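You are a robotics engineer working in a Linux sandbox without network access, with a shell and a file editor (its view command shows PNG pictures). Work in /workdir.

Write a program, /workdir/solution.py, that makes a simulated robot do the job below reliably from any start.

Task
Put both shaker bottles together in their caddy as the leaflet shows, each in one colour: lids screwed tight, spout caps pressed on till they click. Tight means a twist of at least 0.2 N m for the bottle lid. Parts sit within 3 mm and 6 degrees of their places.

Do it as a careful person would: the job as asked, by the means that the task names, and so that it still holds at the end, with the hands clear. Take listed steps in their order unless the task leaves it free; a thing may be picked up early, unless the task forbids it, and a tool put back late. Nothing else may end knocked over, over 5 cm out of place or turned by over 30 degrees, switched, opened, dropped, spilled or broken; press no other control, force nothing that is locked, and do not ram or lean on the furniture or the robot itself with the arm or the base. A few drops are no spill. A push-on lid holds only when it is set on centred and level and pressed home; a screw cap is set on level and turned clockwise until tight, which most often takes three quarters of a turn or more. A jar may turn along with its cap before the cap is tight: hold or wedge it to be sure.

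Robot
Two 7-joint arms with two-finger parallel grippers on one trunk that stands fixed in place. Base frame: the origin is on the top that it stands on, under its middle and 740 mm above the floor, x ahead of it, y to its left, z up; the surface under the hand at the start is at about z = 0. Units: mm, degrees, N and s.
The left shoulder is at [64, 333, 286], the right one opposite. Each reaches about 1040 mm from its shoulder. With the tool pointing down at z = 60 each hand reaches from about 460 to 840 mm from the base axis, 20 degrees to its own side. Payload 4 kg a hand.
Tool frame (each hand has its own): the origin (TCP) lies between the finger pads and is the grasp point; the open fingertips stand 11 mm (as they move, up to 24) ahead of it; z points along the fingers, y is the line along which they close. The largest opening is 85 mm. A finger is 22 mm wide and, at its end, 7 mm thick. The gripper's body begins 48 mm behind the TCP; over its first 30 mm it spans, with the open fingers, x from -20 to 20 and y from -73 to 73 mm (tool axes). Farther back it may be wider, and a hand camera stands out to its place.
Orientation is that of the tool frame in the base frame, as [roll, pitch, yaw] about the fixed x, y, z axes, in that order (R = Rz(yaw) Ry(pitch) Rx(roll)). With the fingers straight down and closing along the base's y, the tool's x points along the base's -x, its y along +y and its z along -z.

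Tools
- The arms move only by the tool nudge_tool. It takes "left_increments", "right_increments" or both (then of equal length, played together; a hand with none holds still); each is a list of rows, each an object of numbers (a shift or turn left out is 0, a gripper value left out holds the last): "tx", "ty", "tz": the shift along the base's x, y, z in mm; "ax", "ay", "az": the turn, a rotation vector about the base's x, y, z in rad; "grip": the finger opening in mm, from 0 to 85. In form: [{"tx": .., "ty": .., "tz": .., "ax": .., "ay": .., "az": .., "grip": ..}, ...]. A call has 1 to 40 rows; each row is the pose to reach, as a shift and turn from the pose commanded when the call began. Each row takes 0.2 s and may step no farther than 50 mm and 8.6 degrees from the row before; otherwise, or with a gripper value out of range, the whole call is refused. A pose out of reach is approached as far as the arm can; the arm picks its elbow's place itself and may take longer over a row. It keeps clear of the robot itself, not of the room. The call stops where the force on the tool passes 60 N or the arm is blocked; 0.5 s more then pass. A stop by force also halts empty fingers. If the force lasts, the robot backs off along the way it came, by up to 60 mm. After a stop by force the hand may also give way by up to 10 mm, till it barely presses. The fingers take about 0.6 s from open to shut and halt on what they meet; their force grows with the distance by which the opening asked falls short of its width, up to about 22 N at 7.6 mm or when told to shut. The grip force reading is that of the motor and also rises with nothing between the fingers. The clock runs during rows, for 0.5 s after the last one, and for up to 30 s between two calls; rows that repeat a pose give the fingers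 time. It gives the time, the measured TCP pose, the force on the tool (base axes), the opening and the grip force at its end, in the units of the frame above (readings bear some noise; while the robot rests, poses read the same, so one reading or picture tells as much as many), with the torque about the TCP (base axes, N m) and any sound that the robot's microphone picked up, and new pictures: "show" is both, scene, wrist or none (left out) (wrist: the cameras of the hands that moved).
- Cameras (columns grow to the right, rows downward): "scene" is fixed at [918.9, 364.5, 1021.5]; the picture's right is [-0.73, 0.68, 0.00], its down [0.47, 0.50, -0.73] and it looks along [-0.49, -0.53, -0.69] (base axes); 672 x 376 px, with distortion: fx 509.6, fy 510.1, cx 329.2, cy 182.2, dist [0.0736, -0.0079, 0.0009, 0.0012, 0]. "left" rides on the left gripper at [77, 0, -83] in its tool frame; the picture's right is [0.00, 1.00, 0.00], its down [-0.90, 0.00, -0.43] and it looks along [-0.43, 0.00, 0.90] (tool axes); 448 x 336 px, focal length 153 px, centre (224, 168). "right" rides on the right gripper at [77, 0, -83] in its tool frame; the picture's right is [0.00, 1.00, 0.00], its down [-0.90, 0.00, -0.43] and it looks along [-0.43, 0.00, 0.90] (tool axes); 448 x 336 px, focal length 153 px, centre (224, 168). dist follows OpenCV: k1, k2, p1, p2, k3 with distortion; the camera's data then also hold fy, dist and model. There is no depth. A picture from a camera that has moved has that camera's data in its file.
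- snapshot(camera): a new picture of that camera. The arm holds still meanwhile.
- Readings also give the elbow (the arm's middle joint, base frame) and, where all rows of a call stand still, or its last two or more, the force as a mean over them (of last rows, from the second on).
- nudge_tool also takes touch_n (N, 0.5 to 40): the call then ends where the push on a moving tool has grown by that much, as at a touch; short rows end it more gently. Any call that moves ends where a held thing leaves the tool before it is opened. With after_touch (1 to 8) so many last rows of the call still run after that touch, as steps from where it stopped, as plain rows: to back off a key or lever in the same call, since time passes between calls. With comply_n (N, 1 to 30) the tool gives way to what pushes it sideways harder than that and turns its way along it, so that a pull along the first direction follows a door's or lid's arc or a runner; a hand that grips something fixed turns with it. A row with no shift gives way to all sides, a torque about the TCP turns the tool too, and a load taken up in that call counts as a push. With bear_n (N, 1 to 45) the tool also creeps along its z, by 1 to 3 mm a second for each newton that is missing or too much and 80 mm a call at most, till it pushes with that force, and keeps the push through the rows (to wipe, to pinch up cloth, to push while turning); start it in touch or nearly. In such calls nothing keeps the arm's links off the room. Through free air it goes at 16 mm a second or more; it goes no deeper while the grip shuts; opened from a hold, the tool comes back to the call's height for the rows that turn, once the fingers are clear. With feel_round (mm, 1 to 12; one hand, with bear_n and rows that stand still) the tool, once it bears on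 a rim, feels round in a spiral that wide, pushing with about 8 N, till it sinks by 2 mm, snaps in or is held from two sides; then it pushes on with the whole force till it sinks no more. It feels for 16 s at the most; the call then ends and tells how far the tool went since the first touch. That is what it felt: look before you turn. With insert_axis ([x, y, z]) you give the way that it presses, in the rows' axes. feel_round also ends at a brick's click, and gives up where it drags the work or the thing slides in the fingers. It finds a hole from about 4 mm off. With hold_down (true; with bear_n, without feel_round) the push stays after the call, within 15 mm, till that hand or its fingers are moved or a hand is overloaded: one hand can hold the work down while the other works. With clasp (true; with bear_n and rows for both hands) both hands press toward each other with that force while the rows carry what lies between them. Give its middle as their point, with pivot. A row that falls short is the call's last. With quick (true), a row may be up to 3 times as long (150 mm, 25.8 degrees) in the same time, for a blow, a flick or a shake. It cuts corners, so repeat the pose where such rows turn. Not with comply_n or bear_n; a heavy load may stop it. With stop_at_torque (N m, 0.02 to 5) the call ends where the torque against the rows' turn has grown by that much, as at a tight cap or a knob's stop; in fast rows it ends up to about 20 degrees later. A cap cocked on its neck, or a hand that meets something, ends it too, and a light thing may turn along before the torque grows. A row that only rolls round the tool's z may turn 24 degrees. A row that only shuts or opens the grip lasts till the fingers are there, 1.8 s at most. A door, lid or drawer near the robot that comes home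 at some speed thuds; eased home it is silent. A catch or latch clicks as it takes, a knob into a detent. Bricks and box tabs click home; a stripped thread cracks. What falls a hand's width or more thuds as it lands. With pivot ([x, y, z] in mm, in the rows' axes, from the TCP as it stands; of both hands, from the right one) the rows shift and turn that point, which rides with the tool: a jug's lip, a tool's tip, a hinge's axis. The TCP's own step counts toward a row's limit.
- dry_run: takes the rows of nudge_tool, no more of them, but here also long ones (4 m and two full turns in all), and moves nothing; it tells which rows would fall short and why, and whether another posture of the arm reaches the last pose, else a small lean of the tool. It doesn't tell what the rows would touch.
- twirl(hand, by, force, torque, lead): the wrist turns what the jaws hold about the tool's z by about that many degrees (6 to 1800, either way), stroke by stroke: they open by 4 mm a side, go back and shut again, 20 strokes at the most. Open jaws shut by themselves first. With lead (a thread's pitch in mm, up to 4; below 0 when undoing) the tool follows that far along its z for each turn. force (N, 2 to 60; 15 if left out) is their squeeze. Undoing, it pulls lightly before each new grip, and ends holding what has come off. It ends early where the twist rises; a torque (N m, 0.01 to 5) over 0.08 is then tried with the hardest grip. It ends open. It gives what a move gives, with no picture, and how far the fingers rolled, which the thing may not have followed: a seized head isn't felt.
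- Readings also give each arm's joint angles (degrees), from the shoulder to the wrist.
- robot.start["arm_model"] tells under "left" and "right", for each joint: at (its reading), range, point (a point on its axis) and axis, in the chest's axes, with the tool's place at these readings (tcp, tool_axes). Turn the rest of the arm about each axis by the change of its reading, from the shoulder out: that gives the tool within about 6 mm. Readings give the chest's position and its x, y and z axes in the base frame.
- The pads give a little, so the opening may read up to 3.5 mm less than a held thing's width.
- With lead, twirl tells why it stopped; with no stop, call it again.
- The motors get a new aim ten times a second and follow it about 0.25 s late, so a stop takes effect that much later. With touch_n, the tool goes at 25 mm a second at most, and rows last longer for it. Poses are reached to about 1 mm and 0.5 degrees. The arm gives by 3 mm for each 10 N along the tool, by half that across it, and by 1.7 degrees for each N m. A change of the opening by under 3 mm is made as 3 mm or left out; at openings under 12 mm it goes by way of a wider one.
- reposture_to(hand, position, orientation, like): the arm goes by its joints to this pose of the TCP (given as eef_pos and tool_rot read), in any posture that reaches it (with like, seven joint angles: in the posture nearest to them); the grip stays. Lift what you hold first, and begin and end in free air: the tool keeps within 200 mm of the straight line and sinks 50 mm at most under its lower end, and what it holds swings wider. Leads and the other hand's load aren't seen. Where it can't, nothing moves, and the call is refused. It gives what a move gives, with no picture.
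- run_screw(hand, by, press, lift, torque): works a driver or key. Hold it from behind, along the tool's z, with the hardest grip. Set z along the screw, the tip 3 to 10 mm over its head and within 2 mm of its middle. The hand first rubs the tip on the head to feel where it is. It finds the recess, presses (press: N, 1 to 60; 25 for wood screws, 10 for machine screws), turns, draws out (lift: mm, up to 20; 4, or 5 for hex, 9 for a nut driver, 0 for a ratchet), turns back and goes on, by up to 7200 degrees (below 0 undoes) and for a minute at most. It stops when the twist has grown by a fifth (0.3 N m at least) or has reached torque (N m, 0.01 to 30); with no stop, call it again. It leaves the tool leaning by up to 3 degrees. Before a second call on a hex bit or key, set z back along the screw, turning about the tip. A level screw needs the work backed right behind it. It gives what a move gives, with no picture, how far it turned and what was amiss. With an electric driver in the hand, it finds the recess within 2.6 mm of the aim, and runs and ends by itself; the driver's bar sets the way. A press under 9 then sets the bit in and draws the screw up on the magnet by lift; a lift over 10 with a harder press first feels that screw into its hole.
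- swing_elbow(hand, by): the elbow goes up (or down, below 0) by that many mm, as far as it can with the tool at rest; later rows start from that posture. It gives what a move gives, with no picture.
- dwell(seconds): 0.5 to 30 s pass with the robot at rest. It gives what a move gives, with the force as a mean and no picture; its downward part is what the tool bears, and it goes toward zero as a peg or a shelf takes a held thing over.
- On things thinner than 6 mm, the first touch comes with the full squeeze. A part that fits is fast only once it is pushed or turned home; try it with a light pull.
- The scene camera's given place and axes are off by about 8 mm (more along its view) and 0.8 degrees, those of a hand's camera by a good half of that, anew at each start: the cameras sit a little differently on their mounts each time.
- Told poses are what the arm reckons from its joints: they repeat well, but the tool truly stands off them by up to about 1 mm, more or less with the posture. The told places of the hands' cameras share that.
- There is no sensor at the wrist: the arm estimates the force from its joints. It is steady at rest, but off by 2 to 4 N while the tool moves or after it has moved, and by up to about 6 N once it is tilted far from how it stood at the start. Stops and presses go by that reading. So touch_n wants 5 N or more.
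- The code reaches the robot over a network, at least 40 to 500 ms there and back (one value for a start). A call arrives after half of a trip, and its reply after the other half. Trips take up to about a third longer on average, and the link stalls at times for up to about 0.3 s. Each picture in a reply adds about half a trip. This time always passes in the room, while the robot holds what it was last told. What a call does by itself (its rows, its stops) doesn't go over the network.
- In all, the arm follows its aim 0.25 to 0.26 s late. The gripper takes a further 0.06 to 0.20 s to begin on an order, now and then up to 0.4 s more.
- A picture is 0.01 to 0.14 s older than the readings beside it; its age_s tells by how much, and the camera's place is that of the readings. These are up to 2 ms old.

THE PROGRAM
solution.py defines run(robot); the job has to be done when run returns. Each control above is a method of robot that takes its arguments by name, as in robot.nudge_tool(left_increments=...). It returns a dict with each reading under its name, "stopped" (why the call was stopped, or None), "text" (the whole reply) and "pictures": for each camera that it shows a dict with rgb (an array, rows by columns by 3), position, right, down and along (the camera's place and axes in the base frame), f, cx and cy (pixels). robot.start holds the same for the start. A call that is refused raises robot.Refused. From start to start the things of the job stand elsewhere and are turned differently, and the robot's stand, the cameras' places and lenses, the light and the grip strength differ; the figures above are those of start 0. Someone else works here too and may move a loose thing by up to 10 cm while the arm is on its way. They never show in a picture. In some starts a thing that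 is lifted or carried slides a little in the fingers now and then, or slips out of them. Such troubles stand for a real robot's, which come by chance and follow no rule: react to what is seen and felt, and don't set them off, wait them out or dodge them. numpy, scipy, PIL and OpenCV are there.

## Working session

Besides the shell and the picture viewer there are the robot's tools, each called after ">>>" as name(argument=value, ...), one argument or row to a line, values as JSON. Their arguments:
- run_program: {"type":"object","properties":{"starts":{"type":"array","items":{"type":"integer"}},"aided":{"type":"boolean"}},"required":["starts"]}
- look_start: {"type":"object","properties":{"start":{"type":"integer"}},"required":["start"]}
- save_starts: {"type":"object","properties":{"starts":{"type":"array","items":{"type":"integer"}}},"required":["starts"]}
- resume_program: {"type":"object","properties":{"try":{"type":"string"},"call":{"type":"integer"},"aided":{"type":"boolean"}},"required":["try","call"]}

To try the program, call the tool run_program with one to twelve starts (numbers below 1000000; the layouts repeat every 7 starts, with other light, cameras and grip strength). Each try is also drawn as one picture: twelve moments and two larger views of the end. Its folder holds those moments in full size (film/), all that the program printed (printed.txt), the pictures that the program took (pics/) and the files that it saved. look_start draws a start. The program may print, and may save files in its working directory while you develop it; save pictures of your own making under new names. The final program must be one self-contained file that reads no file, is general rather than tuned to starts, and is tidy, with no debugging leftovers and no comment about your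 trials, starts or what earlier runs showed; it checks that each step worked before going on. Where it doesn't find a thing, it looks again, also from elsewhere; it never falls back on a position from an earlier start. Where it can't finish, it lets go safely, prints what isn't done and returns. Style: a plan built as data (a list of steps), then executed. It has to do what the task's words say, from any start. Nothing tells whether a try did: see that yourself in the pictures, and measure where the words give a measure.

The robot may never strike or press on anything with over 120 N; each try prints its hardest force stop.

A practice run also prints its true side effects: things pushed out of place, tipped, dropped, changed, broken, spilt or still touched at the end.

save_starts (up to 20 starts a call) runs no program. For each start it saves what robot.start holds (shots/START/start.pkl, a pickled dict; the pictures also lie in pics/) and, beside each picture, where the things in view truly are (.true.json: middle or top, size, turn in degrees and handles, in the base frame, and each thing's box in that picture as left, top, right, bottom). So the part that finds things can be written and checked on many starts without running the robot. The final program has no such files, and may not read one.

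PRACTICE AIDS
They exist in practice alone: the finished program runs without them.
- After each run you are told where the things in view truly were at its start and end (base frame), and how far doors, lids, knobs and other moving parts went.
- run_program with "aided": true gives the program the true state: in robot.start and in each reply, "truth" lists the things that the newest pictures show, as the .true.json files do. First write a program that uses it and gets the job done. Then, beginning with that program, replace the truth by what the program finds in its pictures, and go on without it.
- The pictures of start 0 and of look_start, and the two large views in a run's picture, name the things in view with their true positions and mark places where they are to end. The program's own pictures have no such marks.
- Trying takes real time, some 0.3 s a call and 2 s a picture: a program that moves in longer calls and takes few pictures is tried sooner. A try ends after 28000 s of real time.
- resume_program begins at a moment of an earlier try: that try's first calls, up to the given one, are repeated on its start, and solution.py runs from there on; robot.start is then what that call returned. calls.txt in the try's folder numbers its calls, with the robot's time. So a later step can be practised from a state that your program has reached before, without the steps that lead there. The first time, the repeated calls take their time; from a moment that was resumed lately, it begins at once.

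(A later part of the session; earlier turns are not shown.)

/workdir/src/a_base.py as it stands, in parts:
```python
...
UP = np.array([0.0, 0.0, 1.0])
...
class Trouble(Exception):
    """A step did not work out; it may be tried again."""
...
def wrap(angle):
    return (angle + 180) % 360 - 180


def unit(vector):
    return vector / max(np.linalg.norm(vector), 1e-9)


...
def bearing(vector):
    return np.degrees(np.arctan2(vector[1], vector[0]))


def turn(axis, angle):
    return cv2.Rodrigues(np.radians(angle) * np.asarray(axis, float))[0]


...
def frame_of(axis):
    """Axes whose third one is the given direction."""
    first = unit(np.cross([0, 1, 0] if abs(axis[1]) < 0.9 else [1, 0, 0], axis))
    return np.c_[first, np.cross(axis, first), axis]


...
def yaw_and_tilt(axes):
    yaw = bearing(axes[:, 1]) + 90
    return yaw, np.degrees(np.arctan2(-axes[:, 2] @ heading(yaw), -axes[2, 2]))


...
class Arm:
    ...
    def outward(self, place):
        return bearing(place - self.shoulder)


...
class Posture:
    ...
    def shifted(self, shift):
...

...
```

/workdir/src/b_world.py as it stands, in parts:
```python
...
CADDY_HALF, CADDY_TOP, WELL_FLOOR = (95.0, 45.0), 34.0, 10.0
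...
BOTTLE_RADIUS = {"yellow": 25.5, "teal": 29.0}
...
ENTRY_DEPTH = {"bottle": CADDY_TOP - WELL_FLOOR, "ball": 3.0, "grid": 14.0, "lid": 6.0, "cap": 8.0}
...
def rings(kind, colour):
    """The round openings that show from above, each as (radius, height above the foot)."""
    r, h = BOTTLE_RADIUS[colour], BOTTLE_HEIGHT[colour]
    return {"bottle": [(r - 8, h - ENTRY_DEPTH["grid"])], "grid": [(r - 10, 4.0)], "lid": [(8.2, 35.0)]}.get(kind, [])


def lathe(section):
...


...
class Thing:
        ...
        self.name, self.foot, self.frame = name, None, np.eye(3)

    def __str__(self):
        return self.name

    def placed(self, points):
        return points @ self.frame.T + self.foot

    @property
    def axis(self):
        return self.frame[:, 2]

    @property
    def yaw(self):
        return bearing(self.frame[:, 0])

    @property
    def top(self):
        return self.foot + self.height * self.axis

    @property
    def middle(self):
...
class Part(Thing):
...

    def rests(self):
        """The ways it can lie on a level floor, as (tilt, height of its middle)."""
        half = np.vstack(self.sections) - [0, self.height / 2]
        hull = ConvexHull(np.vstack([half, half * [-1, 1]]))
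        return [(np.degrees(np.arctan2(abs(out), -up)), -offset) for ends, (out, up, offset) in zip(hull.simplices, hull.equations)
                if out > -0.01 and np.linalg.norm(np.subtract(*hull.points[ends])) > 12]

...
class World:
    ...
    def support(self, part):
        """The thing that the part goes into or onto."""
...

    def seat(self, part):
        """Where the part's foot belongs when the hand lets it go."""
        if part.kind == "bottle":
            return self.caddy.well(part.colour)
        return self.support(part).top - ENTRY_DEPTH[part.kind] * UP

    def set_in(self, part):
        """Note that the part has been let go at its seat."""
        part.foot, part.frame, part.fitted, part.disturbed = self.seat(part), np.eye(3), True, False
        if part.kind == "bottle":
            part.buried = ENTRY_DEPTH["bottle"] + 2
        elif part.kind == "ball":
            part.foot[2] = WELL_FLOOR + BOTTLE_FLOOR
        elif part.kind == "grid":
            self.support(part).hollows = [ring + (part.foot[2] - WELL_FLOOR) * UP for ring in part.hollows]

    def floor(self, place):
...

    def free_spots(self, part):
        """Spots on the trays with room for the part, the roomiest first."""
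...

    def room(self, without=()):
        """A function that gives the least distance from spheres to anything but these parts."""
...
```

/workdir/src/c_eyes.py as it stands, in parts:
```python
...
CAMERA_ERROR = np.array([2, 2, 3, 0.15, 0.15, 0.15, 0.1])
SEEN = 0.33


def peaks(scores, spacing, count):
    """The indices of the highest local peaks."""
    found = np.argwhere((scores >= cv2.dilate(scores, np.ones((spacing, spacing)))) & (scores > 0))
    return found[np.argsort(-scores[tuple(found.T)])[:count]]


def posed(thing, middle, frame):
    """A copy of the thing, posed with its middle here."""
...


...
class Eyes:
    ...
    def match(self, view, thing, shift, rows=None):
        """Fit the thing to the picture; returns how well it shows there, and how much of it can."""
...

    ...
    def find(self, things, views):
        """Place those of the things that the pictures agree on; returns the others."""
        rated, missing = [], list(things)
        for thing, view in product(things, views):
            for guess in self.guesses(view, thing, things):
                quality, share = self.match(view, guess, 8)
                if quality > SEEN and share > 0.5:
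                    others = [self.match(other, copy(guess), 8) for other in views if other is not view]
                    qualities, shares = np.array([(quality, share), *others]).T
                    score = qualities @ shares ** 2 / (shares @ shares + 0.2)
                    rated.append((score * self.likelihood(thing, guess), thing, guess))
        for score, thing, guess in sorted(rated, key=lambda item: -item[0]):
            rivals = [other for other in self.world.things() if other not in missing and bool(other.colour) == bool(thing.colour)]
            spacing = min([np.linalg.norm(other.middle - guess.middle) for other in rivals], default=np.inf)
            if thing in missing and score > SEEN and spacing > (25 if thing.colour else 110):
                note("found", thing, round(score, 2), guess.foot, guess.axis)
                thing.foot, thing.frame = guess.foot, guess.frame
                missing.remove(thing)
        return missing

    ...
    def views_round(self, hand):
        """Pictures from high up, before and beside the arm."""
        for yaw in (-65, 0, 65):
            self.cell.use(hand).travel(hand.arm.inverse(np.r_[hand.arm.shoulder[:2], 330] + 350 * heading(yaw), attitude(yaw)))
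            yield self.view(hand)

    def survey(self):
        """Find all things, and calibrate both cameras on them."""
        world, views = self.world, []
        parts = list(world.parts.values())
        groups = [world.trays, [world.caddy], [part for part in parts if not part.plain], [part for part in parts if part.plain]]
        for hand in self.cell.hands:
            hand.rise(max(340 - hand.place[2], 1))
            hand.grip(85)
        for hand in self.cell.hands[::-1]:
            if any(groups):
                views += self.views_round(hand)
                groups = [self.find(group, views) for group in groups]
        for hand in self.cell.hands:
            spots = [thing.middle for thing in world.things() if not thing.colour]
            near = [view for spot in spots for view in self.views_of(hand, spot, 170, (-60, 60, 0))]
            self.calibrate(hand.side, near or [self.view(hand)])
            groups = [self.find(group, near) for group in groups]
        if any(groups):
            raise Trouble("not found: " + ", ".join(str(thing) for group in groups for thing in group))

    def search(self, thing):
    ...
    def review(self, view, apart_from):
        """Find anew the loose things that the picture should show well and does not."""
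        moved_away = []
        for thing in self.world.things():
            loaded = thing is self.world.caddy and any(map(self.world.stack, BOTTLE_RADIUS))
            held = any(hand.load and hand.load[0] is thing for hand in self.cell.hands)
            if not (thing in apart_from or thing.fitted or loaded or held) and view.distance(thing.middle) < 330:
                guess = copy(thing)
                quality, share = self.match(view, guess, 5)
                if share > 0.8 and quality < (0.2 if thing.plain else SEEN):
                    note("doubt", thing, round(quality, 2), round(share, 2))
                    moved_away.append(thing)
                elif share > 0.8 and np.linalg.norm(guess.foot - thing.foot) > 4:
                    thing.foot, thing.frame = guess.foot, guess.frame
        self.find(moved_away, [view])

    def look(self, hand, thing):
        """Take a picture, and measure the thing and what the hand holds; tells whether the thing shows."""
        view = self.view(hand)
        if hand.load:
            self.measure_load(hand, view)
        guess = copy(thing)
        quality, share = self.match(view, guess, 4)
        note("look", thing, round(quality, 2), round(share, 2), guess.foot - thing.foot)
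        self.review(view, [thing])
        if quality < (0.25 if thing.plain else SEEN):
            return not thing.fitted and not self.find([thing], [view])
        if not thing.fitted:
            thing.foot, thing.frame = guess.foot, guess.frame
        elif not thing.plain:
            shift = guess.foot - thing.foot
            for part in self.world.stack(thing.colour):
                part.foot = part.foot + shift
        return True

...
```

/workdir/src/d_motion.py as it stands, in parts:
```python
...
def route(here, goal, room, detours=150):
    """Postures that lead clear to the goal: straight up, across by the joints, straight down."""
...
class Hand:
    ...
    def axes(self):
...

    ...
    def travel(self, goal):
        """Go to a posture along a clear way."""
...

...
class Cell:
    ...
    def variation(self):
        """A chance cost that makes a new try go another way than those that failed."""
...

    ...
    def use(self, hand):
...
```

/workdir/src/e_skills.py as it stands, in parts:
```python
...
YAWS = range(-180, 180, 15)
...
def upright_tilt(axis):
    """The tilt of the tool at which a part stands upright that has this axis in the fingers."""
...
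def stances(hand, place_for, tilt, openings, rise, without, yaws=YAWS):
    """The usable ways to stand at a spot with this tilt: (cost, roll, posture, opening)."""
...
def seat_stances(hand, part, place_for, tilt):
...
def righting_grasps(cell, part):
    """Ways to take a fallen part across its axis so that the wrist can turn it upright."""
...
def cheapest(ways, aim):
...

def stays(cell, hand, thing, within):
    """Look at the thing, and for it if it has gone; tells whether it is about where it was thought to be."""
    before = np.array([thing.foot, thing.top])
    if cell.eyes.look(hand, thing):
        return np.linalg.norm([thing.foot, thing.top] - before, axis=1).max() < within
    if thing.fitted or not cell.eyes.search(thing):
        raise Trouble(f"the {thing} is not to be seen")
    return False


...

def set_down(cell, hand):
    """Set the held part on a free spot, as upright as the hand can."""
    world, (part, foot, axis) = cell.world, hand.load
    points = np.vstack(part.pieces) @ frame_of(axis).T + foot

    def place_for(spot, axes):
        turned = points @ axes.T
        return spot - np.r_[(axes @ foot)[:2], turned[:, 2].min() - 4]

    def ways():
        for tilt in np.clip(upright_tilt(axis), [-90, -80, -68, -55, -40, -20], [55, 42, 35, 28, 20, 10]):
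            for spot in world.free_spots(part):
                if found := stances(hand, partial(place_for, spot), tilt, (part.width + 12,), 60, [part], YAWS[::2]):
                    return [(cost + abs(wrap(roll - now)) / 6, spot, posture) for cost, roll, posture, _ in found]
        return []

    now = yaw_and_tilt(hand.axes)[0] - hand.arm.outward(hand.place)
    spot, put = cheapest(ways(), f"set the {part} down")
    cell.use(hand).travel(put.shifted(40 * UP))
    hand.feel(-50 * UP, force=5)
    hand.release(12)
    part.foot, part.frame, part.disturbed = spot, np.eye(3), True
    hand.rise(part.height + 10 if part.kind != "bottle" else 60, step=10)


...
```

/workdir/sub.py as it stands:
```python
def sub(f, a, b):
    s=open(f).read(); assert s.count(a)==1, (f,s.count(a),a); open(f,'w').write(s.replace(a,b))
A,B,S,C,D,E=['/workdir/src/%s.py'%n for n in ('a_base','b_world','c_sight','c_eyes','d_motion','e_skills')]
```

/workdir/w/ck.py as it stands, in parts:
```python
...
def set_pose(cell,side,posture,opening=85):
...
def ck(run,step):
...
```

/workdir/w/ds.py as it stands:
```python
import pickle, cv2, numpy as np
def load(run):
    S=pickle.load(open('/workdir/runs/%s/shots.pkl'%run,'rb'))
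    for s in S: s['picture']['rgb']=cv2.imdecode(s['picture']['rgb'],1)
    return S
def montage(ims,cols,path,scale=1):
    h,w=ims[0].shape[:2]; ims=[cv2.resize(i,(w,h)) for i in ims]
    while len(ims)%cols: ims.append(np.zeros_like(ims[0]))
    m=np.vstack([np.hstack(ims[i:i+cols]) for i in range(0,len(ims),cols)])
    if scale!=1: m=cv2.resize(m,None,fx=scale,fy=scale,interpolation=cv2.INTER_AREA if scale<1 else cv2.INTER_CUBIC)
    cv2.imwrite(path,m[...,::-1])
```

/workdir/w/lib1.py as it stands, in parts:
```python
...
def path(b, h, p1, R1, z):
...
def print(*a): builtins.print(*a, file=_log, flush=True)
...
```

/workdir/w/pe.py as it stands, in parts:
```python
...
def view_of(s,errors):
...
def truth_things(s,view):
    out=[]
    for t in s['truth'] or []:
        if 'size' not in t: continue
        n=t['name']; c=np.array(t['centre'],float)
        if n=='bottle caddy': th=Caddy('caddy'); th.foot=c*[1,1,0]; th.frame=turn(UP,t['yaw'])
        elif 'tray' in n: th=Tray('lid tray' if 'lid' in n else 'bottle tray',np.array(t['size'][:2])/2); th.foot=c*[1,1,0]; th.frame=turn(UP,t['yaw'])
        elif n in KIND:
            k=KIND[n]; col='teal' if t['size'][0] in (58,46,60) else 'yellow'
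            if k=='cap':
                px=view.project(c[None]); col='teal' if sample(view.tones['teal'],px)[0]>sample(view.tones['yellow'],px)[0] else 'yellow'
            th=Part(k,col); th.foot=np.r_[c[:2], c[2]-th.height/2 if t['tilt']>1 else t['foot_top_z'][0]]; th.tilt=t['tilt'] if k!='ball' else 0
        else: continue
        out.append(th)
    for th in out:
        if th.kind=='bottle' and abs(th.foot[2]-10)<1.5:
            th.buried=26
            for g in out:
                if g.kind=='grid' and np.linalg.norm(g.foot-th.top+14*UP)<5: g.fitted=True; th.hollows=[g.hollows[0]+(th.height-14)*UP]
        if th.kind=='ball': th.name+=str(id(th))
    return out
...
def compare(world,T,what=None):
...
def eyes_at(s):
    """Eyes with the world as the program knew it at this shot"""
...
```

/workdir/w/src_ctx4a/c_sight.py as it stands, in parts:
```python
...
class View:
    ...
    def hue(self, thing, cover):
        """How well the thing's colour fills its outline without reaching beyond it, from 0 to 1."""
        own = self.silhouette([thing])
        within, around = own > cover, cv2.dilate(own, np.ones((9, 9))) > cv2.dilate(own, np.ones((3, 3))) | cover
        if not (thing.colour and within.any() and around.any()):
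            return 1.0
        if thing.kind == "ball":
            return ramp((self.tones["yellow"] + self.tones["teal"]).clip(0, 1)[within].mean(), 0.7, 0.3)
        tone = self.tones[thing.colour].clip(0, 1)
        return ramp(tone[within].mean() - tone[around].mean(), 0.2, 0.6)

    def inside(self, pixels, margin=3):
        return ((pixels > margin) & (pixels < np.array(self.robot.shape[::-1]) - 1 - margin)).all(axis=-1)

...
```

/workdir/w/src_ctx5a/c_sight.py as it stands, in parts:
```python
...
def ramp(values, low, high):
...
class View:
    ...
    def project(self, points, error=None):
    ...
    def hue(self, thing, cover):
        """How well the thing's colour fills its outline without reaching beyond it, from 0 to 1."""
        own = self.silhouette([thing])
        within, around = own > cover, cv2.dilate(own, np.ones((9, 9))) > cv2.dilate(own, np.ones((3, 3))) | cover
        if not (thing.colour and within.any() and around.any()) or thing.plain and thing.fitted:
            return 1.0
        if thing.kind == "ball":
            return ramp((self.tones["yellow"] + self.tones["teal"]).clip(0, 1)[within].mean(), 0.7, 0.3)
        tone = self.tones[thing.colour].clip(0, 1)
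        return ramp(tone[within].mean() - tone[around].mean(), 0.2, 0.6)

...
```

```bash
cd /workdir/w && cat > r5.py <<'EOF'
from pe import *
import glob, os
runs=[os.path.basename(d) for d in sorted(glob.glob('/workdir/runs/02[34]_*'))]
rows=[]
for run in runs:
    S=load(run); row=[]
    for s in S:
        if s['tag'][0]!='check_seated': continue
        e=eyes_at(s); v=view_of(s,e.errors); h=s['hands'][s['side']]
        b=min([e.world.parts['bottle',c] for c in BOTTLE_RADIUS],key=lambda b:np.linalg.norm((b.top-v.eye)[:2]) if b.fitted else 1e9)
        px=v.project(b.top[None]); r=50
        row.append(cv2.resize(cv2.getRectSubPix(s['picture']['rgb'],(2*r,2*r),tuple(px[0].astype(float))),(170,170),interpolation=cv2.INTER_CUBIC))
    row=row[2:12]; row+=[np.zeros((170,170,3),np.uint8)]*(10-len(row)); rows.append(np.hstack(row))
cv2.imwrite('a.png',np.vstack(rows)[...,::-1]); print(runs)
EOF
python r5.py; for k in ball grid lid cap; do echo $k; grep -h -A12 "lower.*$k" ../runs/02[34]_*/log.txt | grep " look .*$k" | sed 's/.*\(bottle\|grid\|lid\|cap\) \([0-9.]*\) .*/\2/' | tr '\n' ' '; echo; done
```

```text
['023_start21', '024_start0', '024_start29', '024_start30', '024_start31', '024_start32', '024_start33', '024_start34', '024_start7']
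ball
0.9 0.6 0.66 0.82 0.54 0.55 0.3 0.66 0.54 0.98 0.33 0.56 0.86 0.5 0.42 0.65 0.82 
grid
0.74 0.61 0.63 0.96 0.8 0.84 0.76 0.72 0.69 0.76 0.69 0.8 0.76 0.89 0.59 0.69 0.96 0.86 
lid
0.8 0.81 0.88 0.92 0.98 0.83 0.88 0.92 0.89 0.97 0.97 0.95 0.97 0.87 0.98 0.91 
cap
0.43 0.62 0.48 0.56 0.5 0.57 0.45 0.57 0.55 0.46 0.4 0.52 0.58 0.56 0.48 0.44 
```

View /workdir/w/a.png

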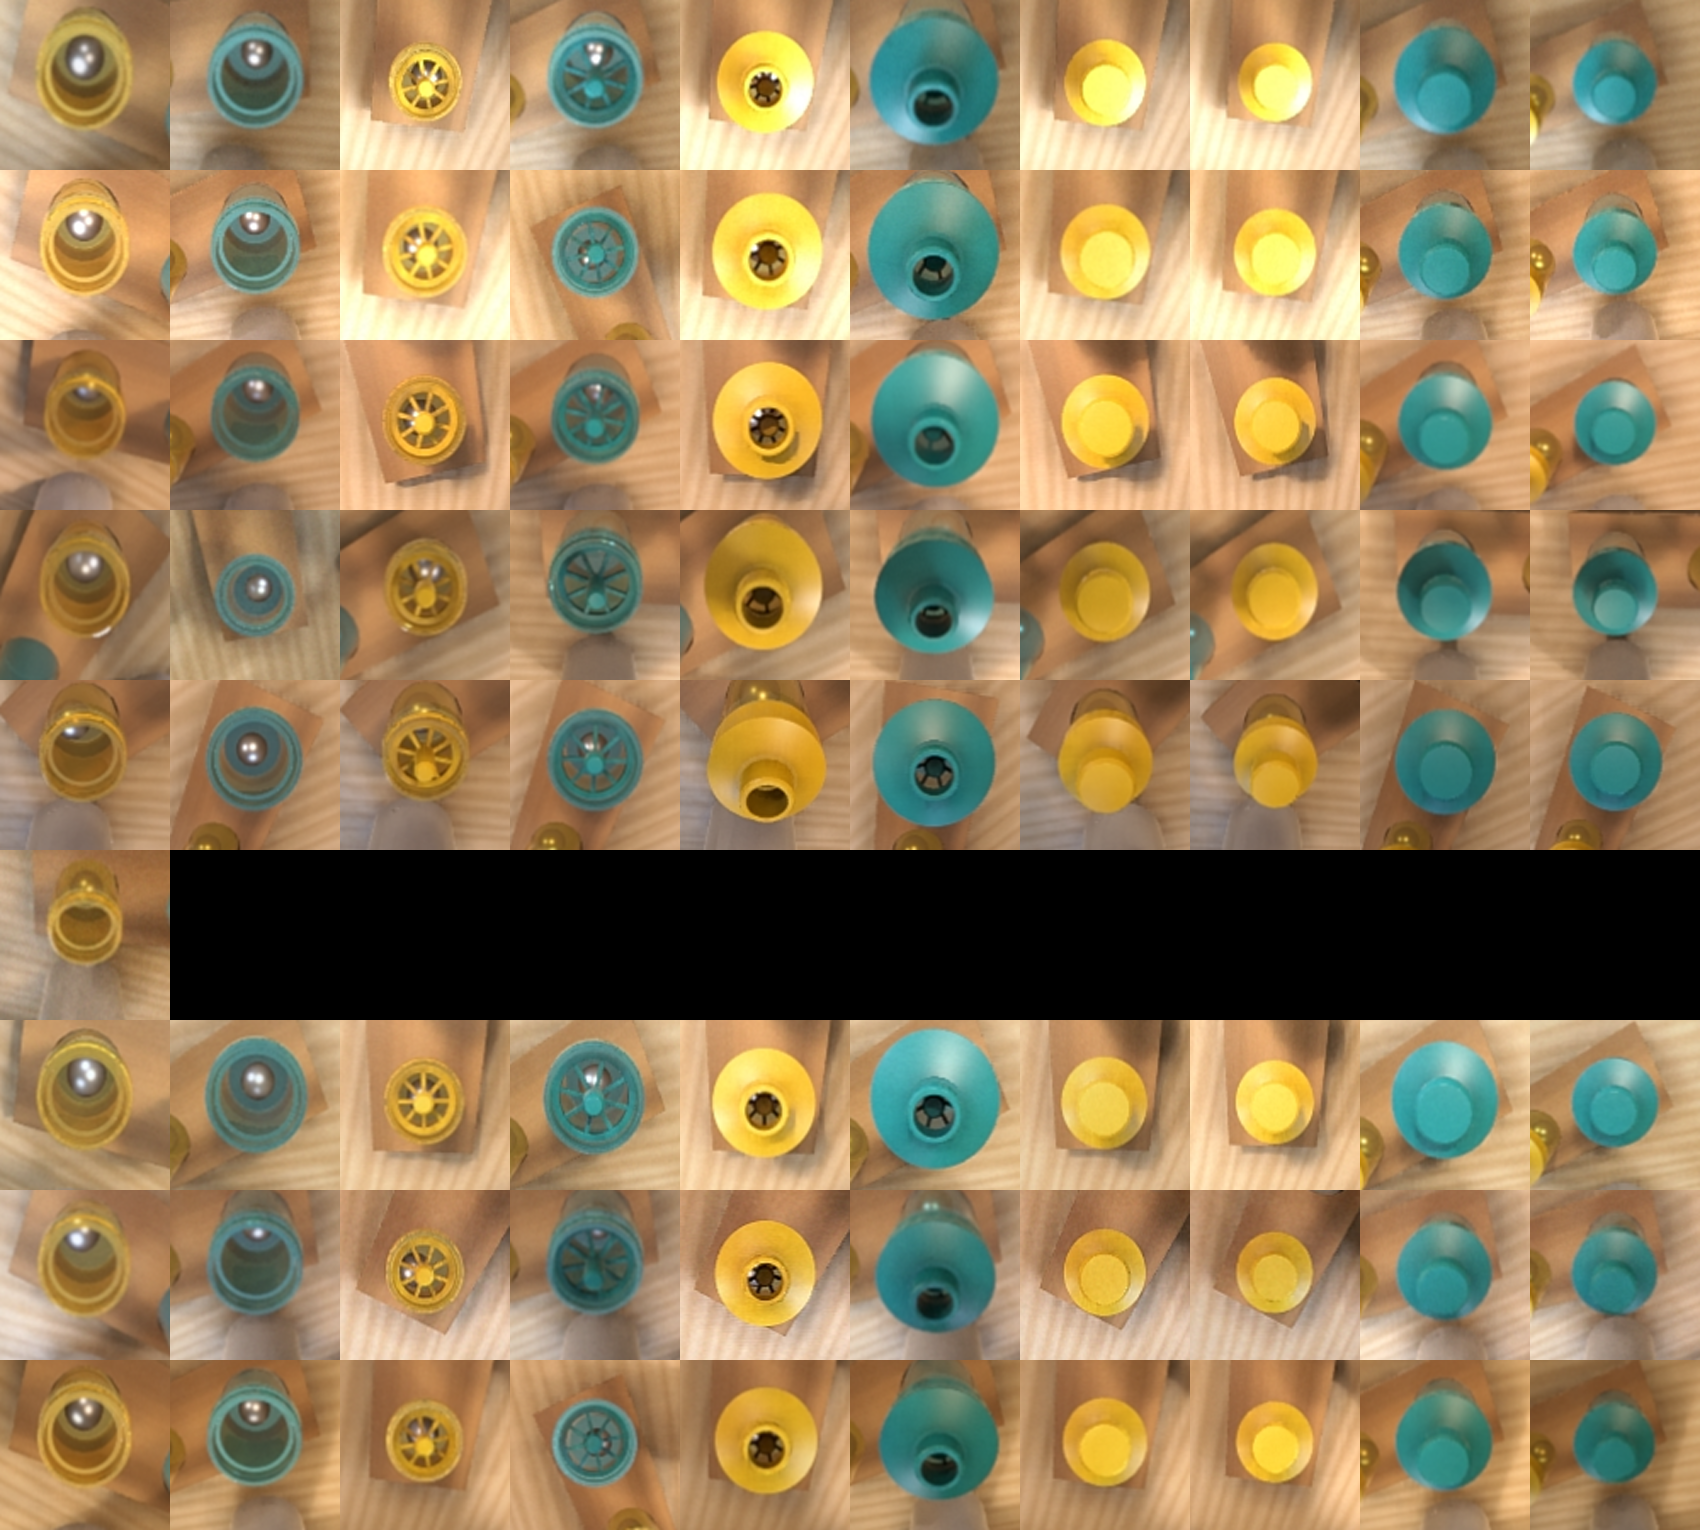

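```bash
cd /workdir && python - <<'EOF'
from sub import *
sub(S,'''        if not (thing.colour and within.any() and around.any()) or thing.plain and thing.fitted:
            return 1.0
        if thing.kind == "ball":
            return ramp((self.tones["yellow"] + self.tones["teal"]).clip(0, 1)[within].mean(), 0.7, 0.3)
''','''        if not (thing.colour and within.any() and around.any()):
            return 1.0
        if thing.kind == "ball":
            # The steel ball has no colour of its own, but a glint that outshines all round it.
            white, rim = self.rgb.min(axis=2) + 12, cv2.dilate(own, np.ones((3, 3))) > own
            return ramp(white[within].max() / np.percentile(white[rim], 90), 1.2, 1.7)
        if thing.plain:
            return 1.0
''')
EOF
cd w; cat > r6.py <<'EOF'
from pe import *
import glob, os
runs=[os.path.basename(d) for d in sorted(glob.glob('/workdir/runs/02[34]_*'))]
R={}
for run in runs:
    S=load(run); C=[s for s in S if s['tag'][0]=='check_seated']
    order=[(k,c) for k in ('bottle','ball','grid','lid') for c in BOTTLE_RADIUS]+[('cap','yellow')]*2+[('cap','teal')]*2
    for s,(k,c) in zip(C,order):
        for kind,there in {'bottle':[('ball',0),('grid',0)],'ball':[('ball',1),('grid',0)],'grid':[('grid',1),('lid',0)],'lid':[('cap',0),('lid',1)],'cap':[('cap',1)]}[k]:
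            e=eyes_at(s); v=view_of(s,e.errors); p=e.world.parts[kind,c]; e.world.set_in(p)
            R.setdefault((kind,there),[]).append(round(e.match(v,copy(p),4)[0],2))
for k in sorted(R): print(k,np.sort(R[k]))
EOF
python r6.py
```

```text
('ball', 0) [0.   0.   0.   0.   0.   0.   0.   0.   0.   0.   0.   0.   0.   0.   0.   0.   0.   0.02]
('ball', 1) [0.28 0.3  0.42 0.5  0.54 0.54 0.55 0.56 0.6  0.65 0.66 0.66 0.82 0.82 0.86 0.9  0.98]
('cap', 0) [0.21 0.22 0.24 0.27 0.29 0.31 0.34 0.34 0.35 0.35 0.35 0.35 0.37 0.38 0.42 0.43]
('cap', 1) [0.36 0.4  0.43 0.43 0.44 0.45 0.46 0.46 0.46 0.47 0.48 0.48 0.49 0.5  0.51 0.51 0.52 0.54 0.54 0.55 0.55 0.56 0.56 0.56 0.56 0.57 0.57 0.58 0.59 0.62 0.64 0.65]
('grid', 0) [0.29 0.32 0.35 0.38 0.38 0.39 0.42 0.42 0.42 0.43 0.45 0.46 0.46 0.47 0.48 0.49 0.49 0.49 0.5  0.51 0.52 0.52 0.52 0.52 0.52 0.54 0.55 0.57 0.57 0.57 0.58 0.58 0.61 0.62 0.63]
('grid', 1) [0.59 0.61 0.63 0.69 0.69 0.69 0.72 0.74 0.76 0.76 0.76 0.8  0.8  0.84 0.86 0.89]
('lid', 0) [0. 0. 0. 0. 0. 0. 0. 0. 0. 0. 0. 0. 0. 0. 0. 0.]
('lid', 1) [0.8  0.81 0.83 0.87 0.88 0.88 0.89 0.91 0.92 0.92 0.95 0.97 0.97 0.97 0.98 0.98]
```

```bash
cd /workdir && python - <<'EOF'
from sub import *
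sub(S,'''        if thing.plain:
            return 1.0
''','''        if thing.plain:
            # A cap is evenly bright, whereas an open spout shows dark.
            return 1.0 if thing.kind == "grid" else ramp(np.divide(*np.percentile(self.rgb[within, 1], [10, 70])), 0.45, 0.7)
''')
sub(B,'''        elif part.kind == "grid":
''','''        elif part.kind == "grid":
            part.buried = ENTRY_DEPTH["grid"] / 2
''')
EOF
cd w; python r6.py
```

```text
('ball', 0) [0.   0.   0.   0.   0.   0.   0.   0.   0.   0.   0.   0.   0.   0.   0.   0.   0.   0.02]
('ball', 1) [0.28 0.3  0.42 0.5  0.54 0.54 0.55 0.56 0.6  0.65 0.66 0.66 0.82 0.82 0.86 0.9  0.98]
('cap', 0) [0.   0.   0.   0.   0.   0.   0.   0.   0.   0.   0.   0.   0.   0.   0.   0.07]
('cap', 1) [0.36 0.4  0.43 0.43 0.44 0.45 0.46 0.46 0.46 0.47 0.48 0.48 0.49 0.5  0.51 0.51 0.52 0.54 0.54 0.55 0.55 0.56 0.56 0.56 0.56 0.57 0.57 0.58 0.59 0.62 0.64 0.65]
('grid', 0) [0.   0.   0.   0.   0.   0.   0.   0.   0.   0.   0.   0.   0.   0.   0.   0.   0.   0.   0.   0.   0.   0.   0.   0.   0.   0.   0.   0.   0.   0.   0.   0.   0.   0.   0.89]
('grid', 1) [0. 0. 0. 0. 0. 0. 0. 0. 0. 0. 0. 0. 0. 0. 0. 0.]
('lid', 0) [0. 0. 0. 0. 0. 0. 0. 0. 0. 0. 0. 0. 0. 0. 0. 0.]
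('lid', 1) [0.8  0.81 0.83 0.87 0.88 0.88 0.89 0.91 0.92 0.92 0.95 0.97 0.97 0.97 0.98 0.98]
```

```bash
cd /workdir && python - <<'EOF'
from sub import *
sub(B,'''            part.buried = ENTRY_DEPTH["grid"] / 2
            self.support(part).hollows = [ring + (part.foot[2] - WELL_FLOOR) * UP for ring in part.hollows]
''','''            part.buried, part.hollows = 7, [lathe(part.sections[-1][1:])]
            self.support(part).hollows = [lathe([ring]) + (part.foot[2] - WELL_FLOOR) * UP for ring in rings("grid", part.colour)]
''')
EOF
cd w; python r6.py | grep grid
```

```text
('grid', 0) [0.13 0.14 0.18 0.22 0.23 0.23 0.24 0.24 0.25 0.25 0.25 0.26 0.26 0.26 0.27 0.27 0.29 0.29 0.29 0.29 0.33 0.33 0.33 0.33 0.34 0.36 0.36 0.37 0.4  0.41 0.44 0.46 0.51 0.52 0.58]
('grid', 1) [0.59 0.59 0.63 0.64 0.67 0.68 0.74 0.75 0.76 0.76 0.76 0.8  0.81 0.82 0.85 0.89]
```

```bash
cd /workdir && python - <<'EOF'
from sub import *
sub(B,'''        if part.kind == "bottle":
            part.buried = ENTRY_DEPTH["bottle"] + 2
        elif part.kind == "ball":''','''        if part.kind == "ball":''')
sub(B,'''            part.buried, part.hollows = 7, [lathe(part.sections[-1][1:])]
            self.support(part).hollows = [lathe([ring]) + (part.foot[2] - WELL_FLOOR) * UP for ring in rings("grid", part.colour)]
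''','''            self.support(part).hollows = [part.hollows[0] + (part.foot[2] - WELL_FLOOR) * UP]
''')
sub(B,'"grid": [(r - 10, 4.0)]','"grid": [(r - 10, 4.0), (5.5, 25.0)]')
sub(B,'The round openings that show from above','The round edges that show from above within its outline')
sub(B,'''    def rests(self):''','''    @property
    def buried(self):
        """The height below which its outline is hidden in its seat."""
        return {"bottle": ENTRY_DEPTH["bottle"] + 2, "grid": 7}.get(self.kind, -1) if self.fitted else -1

    def rests(self):''')
sub(C,'''SEEN = 0.33
''','''SEEN, PLAIN_SEEN = 0.33, {"ball": 0.2, "grid": 0.45, "cap": 0.2}
''')
sub(C,'quality < (0.2 if thing.plain else SEEN)','quality < enough(thing)')
sub(C,'quality < (0.25 if thing.plain else SEEN)','quality < enough(thing)')
sub(C,'if quality > SEEN and share > 0.5:','if quality > enough(thing) and share > 0.5:')
sub(C,'score > SEEN and spacing','score > enough(thing) and spacing')
sub(C,'''def peaks(''','''def enough(thing):
    """The least quality of a fit at which the thing counts as seen."""
    return PLAIN_SEEN[thing.kind] if thing.plain else SEEN


def peaks(''')
sub(C,'''        for yaw in (-65, 0, 65):
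            self.cell''','''        for yaw in np.array([-65, 0, 65]) + self.cell.variation():
            self.cell''')
sub(C,'''        world, views = self.world, []
        parts = list(world.parts.values())
        groups = [world.trays, [world.caddy], [part for part in parts if not part.plain], [part for part in parts if part.plain]]
''','''        world, views = self.world, []
        balls = [part for part in world.parts.values() if part.kind == "ball"]
        groups = [world.trays, [world.caddy], [part for part in world.parts.values() if part not in balls]]
''')
sub(C,'''            if any(groups):
                views += self.views_round(hand)''','''            if any(groups) or self.cell.failures:
                views += self.views_round(hand)''')
sub(C,'''            groups = [self.find(group, near) for group in groups]
        if any(groups):
            raise Trouble("not found: " + ", ".join(str(thing) for group in groups for thing in group))
''','''            views += near
        if missing := [thing for group in (*groups, balls) for thing in self.find(group, views)]:
            raise Trouble("not found: " + ", ".join(map(str, missing)))
''')
EOF
cd w; python r6.py | grep grid; cat > r7.py <<'EOF'
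from pe import *
import glob, os
runs=[os.path.basename(d) for d in sorted(glob.glob('/workdir/runs/02[34]_*'))]
import builtins
for run in runs:
    S=load(run); SV=[s for s in S if 'survey' in s['tag']]; first=S[len(SV)]
    e=eyes_at(first); V=[view_of(s,e.errors) for s in SV]; balls=[p for p in e.world.parts.values() if p.kind=='ball']
    for b in balls: b.foot=None
    out=[]; globals()['note']=0
    import pe; pe.note=lambda *a: out.append((a[2]))
    t=time.time(); e.find(balls,V); T=sum([truth_things(s,v) for s,v in zip(SV,V)],[])
    print(run,'%.1fs'%(time.time()-t),out,compare(e.world,T,balls))
EOF
python r7.py
```

```text
023_start21 7.3s [np.float64(0.49), np.float64(0.43)] baly 1.5,-5.0 | balt 0.4,-5.1
024_start0 5.9s [np.float64(0.61), np.float64(0.48)] baly 1.7,-2.4 | balt 0.9,0.0
024_start29 5.5s [np.float64(0.6), np.float64(0.57)] baly -6.8,-2.2 | balt -6.9,-1.4
024_start30 6.9s [np.float64(0.65), np.float64(0.61)] baly 1.3,-0.3 | balt 6.2,-5.1
024_start31 6.0s [np.float64(0.61), np.float64(0.5)] baly 1.4,-6.7 | balt 1.6,-0.9
024_start32 5.1s [np.float64(0.51), np.float64(0.38)] baly -1.1,-1.0 | balt 4.3,-3.3
024_start33 5.8s [np.float64(0.66), np.float64(0.48)] baly -5.6,3.0 | balt 0.8,3.5
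024_start34 5.6s [np.float64(0.54), np.float64(0.37)] baly -1.3,-1.7 | balt 2.2,-5.5
024_start7 4.7s [np.float64(0.56), np.float64(0.44)] baly 1.9,-3.6 | balt 3.3,-5.1Traceback (most recent call last):
  File "/workdir/w/r6.py", line 10, in <module>
    e=eyes_at(s); v=view_of(s,e.errors); p=e.world.parts[kind,c]; e.world.set_in(p)
  File "/workdir/w/pe.py", line 65, in eyes_at
    if t.fitted and t.kind=='bottle': t.buried=26
                                      ^^^^^^^^
AttributeError: property 'buried' of 'Part' object has no setter
```

```bash
cd /workdir && sed -i "/t.buried=26/d" w/pe.py && sed -i "s/th.buried=26/th.fitted=True/" w/pe.py && python - <<'EOF'
from sub import *
sub(E,'''def set_down(cell, hand):
    """Set the held part on a free spot, as upright as the hand can."""
    world, (part, foot, axis) = cell.world, hand.load
    points = np.vstack(part.pieces) @ frame_of(axis).T + foot

    def place_for(spot, axes):
        turned = points @ axes.T
        return spot - np.r_[(axes @ foot)[:2], turned[:, 2].min() - 4]

    def ways():
        for tilt in np.clip(upright_tilt(axis), [-90, -80, -68, -55, -40, -20], [55, 42, 35, 28, 20, 10]):
            for spot in world.free_spots(part):
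                if found := stances(hand, partial(place_for, spot), tilt, (part.width + 12,), 60, [part], YAWS[::2]):
                    return [(cost + abs(wrap(roll - now)) / 6, spot, posture) for cost, roll, posture, _ in found]
        return []

    now = yaw_and_tilt(hand.axes)[0] - hand.arm.outward(hand.place)
    spot, put = cheapest(ways(), f"set the {part} down")
    cell.use(hand).travel(put.shifted(40 * UP))
''','''def resting_place(cell, hand):
    """A free spot for the held part, and the posture that has it just over that spot, as upright as can be."""
    part, foot, axis = hand.load
    points = np.vstack(part.pieces) @ frame_of(axis).T + foot

    def place_for(spot, axes):
        return spot - np.r_[(axes @ foot)[:2], (points @ axes[2]).min() - 4]

    for tilt in np.unique(np.clip(upright_tilt(axis), [-85, -75, -66, -55, -40, -20], [50, 42, 35, 28, 20, 10]))[::-1 if axis[0] < 0 else 1]:
        for spot in cell.world.free_spots(part):
            if found := stances(hand, partial(place_for, spot), tilt, (part.width + 12,), 60, [part], YAWS[::2]):
                return spot, easiest(hand, found, f"set the {part} down")
    raise Trouble(f"no room to set the {part} down")


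def set_down(cell, hand):
    part, (spot, put) = hand.load[0], resting_place(cell, hand)
    cell.use(hand).travel(put.shifted(40 * UP))
''')
sub(E,'''def stays(cell''','''def easiest(hand, ways, aim):
    """Of these stances the posture that suits best, given how the wrist is rolled now."""
    now = yaw_and_tilt(hand.axes)[0] - hand.arm.outward(hand.place)
    return cheapest([(cost + abs(roll - wrap(now)) / 6, posture) for cost, roll, posture, _ in ways], aim)[0]


def stays(cell''')
sub(E,'''        now = yaw_and_tilt(hand.axes)[0] - hand.arm.outward(hand.place)
        puts = seat_stances(hand, part, lambda axes: seat - axes @ foot, upright_tilt(axis))
        put, = cheapest([(cost + abs(wrap(roll - now)) / 6, put) for cost, roll, put, _ in puts], f"place the {part}")
''','''        put = easiest(hand, seat_stances(hand, part, lambda axes: seat - axes @ foot, upright_tilt(axis)), f"place the {part}")
''')
EOF
cd w; python r6.py | grep grid; cat > r8.py <<'EOF'
from ck import *
rng=np.random.default_rng(int(sys.argv[1])); N=int(sys.argv[2])
for kind,step in (('bottle',1),('bottle',2),('grid',5),('lid',7),('cap',11)):
  if len(sys.argv)>3 and kind not in sys.argv: continue
  for n in range(N):
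    run=rng.choice(['024_start0','024_start29','024_start30','024_start31','024_start33','024_start34'])
    c=ck(run,step); w=c.world; p=w.parts[kind,'teal' if step==2 else 'yellow']; rests=[r for r in p.rests() if r[0]>20 and not (kind=='bottle' and r[0]>100)]
    for _ in range(200):
        tilt,h=rests[rng.integers(len(rests))]; m=p.middle+np.r_[rng.normal(0,35,2),0]; m[2]=w.floor(m)+h
        g=posed(p,m,turn(UP,rng.uniform(0,360))@turn([0,1,0],tilt))
        pts=g.placed(np.vstack(g.pieces))
        if w.room([p])(np.c_[pts,np.zeros(len(pts))])>1: break
    else: continue
    p.foot,p.frame,p.disturbed=g.foot,g.frame,True; t=time.time()
    s='%s %s tilt %.0f at %s dir %.0f:'%(run[-7:],p,tilt,m.round(),bearing(p.axis))
    try:
        hand,pick,op=cheapest(righting_grasps(c,p),'take')
        s+=' %s pick %s'%(hand.side,np.round(yaw_and_tilt(pick.axes)))
        r=route(hand.posture,pick.shifted(80*UP),hand.room(op)); s+=' route %s'%bool(r)
        set_pose(c,hand.side,pick,p.width); hand.load=p,(p.foot-hand.place)@hand.axes*[1,0,1],unit(p.axis@hand.axes*[1,0,1])
        spot,put=resting_place(c,hand); s+=' put %s at %s residual %.0f'%(np.round(yaw_and_tilt(put.axes)),spot.round(),np.degrees(np.arccos(np.clip((put.axes@hand.load[2])[2],-1,1))))
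        r=route(hand.posture,put.shifted(40*UP),hand.room(p.width)); s+=' route %s'%bool(r)
    except Trouble as e: s+=' FAIL %s'%e
    print(s,'%.1fs'%(time.time()-t))
EOF
time python r8.py 0 8
```

```text
('grid', 0) [0.13 0.14 0.18 0.22 0.23 0.23 0.24 0.24 0.25 0.25 0.25 0.26 0.26 0.26 0.27 0.27 0.29 0.29 0.29 0.29 0.33 0.33 0.33 0.33 0.34 0.36 0.36 0.37 0.4  0.41 0.44 0.46 0.51 0.52 0.58]
('grid', 1) [0.59 0.59 0.63 0.64 0.67 0.68 0.74 0.75 0.76 0.76 0.76 0.8  0.81 0.82 0.85 0.89]
start34 yellow bottle tilt 99 at [ 168. -666.   34.] dir 6: FAIL no way to take 0.1s
start29 yellow bottle tilt 99 at [ 135. -708.   34.] dir 1: right pick [ 1. 35.] route True put [ 30. -64.] at [ 229. -667.    4.] residual 0 route True 0.3s
start31 yellow bottle tilt 90 at [ 173. -730.   29.] dir 63: right pick [63. 26.] route True put [ 60. -64.] at [ 309. -641.    4.] residual 0 route True 0.3s
start34 yellow bottle tilt 90 at [ 161. -674.   29.] dir 152: FAIL no way to take 0.1s
start34 yellow bottle tilt 90 at [ 204. -685.   29.] dir -1: right pick [-1. 44.] route True put [ 60. -46.] at [ 222. -669.    4.] residual 0 route True 0.3s
start33 yellow bottle tilt 99 at [ 214. -628.   34.] dir -112: right pick [248.  26.] route True put [150. -73.] at [ 202. -617.    4.] residual 0 route True 0.3s
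start33 yellow bottle tilt 90 at [ 224. -617.   29.] dir -171: right pick [189.  26.] route True put [210. -64.] at [ 280. -617.    4.] residual 0 route True 0.2s
start30 yellow bottle tilt 90 at [206. -32.  29.] dir -24: right pick [-24. -10.] route True put [240. -85.] at [ 120. -702.    4.] residual 15 route True 0.3s
start31 teal bottle tilt 99 at [ 189. -620.   39.] dir 82: left pick [262. -55.] route True FAIL no room to set the teal bottle down 0.3s
start30 teal bottle tilt 90 at [221. -62.  33.] dir -21: left pick [-21.  35.] route True put [150. -55.] at [219. -73.   4.] residual 0 route True 0.2s
_start0 teal bottle tilt 90 at [ 157. -562.   33.] dir -87: right pick [-87.  44.] route True put [210. -46.] at [ 191. -640.    4.] residual 0 route True 0.2s
start30 teal bottle tilt 99 at [ 275. -144.   39.] dir -12: right pick [-12.  17.] route True put [120. -82.] at [219. -73.   4.] residual 0 route True 0.2s
start34 teal bottle tilt 90 at [ 185. -619.   33.] dir 6: right pick [ 6. 44.] route True put [  0. -46.] at [ 183. -643.    4.] residual 0 route True 0.2s
start31 teal bottle tilt 90 at [ 207. -579.   33.] dir 93: right pick [ 93. -10.] route True put [240. -85.] at [ 192. -642.    4.] residual 15 route True 0.2s
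start30 teal bottle tilt 99 at [ 193. -108.   39.] dir 149: left pick [149.   8.] route True put [210. -66.] at [180. -73.   4.] residual 25 route True 0.4s
start33 teal bottle tilt 90 at [ 229. -509.   33.] dir 133: right pick [-47.   8.] route True put [-60.  50.] at [ 241. -591.    4.] residual 48 route True 0.2s
start33 yellow grid tilt 125 at [305. 109.  16.] dir -32: FAIL no way to take 0.1s
start34 yellow grid tilt 125 at [258.  19.  16.] dir -61: left pick [-61.  44.] route True put [-90. -55.] at [ 260. -616.    4.] residual 26 route True 0.8s
_start0 yellow grid tilt 125 at [240.   5.  16.] dir 28: right pick [28. 44.] route True put [ 30. -66.] at [ 308. -640.    4.] residual 15 route True 1.3s
start29 yellow grid tilt 125 at [220.   8.  16.] dir -20: left pick [-20.  44.] route True put [-90. -55.] at [ 268. -614.    4.] residual 26 route True 0.8s
start31 yellow grid tilt 125 at [218. -11.  16.] dir 21: right pick [21. 26.] route True put [ 30. -66.] at [ 309. -641.    4.] residual 33 route True 1.2s
start30 yellow grid tilt 125 at [ 109. -834.   12.] dir -8: right pick [-8. 44.] route True put [120. -55.] at [180. -73.   4.] residual 26 route True 1.4s
start30 yellow grid tilt 125 at [ 140. -769.   16.] dir 97: right pick [-83.  35.] route True put [60. 50.] at [180. -73.   4.] residual 110 route True 0.3s
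start31 yellow grid tilt 125 at [216.  44.  16.] dir 124: right pick [124.  26.] route True put [ 30. -66.] at [ 309. -641.    4.] residual 33 route True 1.1s
start34 yellow lid tilt 90 at [210. -35.  30.] dir -43: left pick [-43.  44.] route True put [210. -46.] at [249. -41.   4.] residual 0 route True 0.3s
start34 yellow lid tilt 180 at [191. -51.  22.] dir -27: left pick [-75.  44.] route True put [-90. -75.] at [ 299. -589.    4.] residual 61 route True 1.4s
start33 yellow lid tilt 130 at [192.  22.  24.] dir -152: left pick [208.  17.] route True put [-90. -75.] at [ 318. -564.    4.] residual 38 route True 0.8s
start30 yellow lid tilt 130 at [ 258. -686.   24.] dir 32: right pick [32. 44.] route True put [240. -66.] at [ 169. -680.    4.] residual 20 route True 1.1s
start29 yellow lid tilt 90 at [171. -57.  30.] dir -82: left pick [-82.  35.] route True put [210. -55.] at [209. -34.   4.] residual 0 route True 0.2s
start34 yellow lid tilt 130 at [203. -45.  24.] dir 180: right pick [180.  26.] route True put [240. -66.] at [ 183. -643.    4.] residual 38 route True 1.1s
start31 yellow lid tilt 90 at [138. -61.  30.] dir 23: right pick [23. 44.] route True put [210. -46.] at [ 231. -642.    4.] residual 0 route True 0.3s
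start33 yellow lid tilt 130 at [256.   8.  24.] dir -46: left pick [-46.  44.] route True put [-90. -66.] at [ 319. -590.    4.] residual 20 route True 0.9s
start33 yellow cap tilt 180 at [389.  -2.  12.] dir -30: right pick [15. 44.] route True put [150. -66.] at [237.  49.   4.] residual 70 route True 2.4s
start30 yellow cap tilt 180 at [  66. -683.   12.] dir -47: right pick [-30.  44.] route True put [-30. -66.] at [ 212. -712.    4.] residual 70 route True 2.0s
_start0 yellow cap tilt 90 at [244. -84.  19.] dir -117: left pick [243. -37.] route True put [210. -66.] at [186. -10.   4.] residual 61 route True 1.1s
start31 yellow cap tilt 90 at [272.  15.  19.] dir -124: left pick [236.  44.] route True put [210. -46.] at [173. -15.   4.] residual 0 route True 0.2s
start30 yellow cap tilt 90 at [  72. -563.   15.] dir -79: right pick [-79.  44.] route True put [180. -46.] at [180. -73.   4.] residual 0 route True 0.2s
_start0 yellow cap tilt 180 at [322. -62.  12.] dir 31: right pick [45. 44.] route True put [150. -66.] at [186. -10.   4.] residual 70 route True 2.4s
start33 yellow cap tilt 180 at [395. -17.  12.] dir 50: right pick [75. 44.] route True put [150. -66.] at [237.  49.   4.] residual 70 route True 2.4s
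_start0 yellow cap tilt 180 at [286.  35.  12.] dir -56: left pick [-30.  44.] route True put [150. -66.] at [186. -10.   4.] residual 70 route True 1.9s
real	0m30.045s
user	0m30.191s
sys	0m0.044s
```

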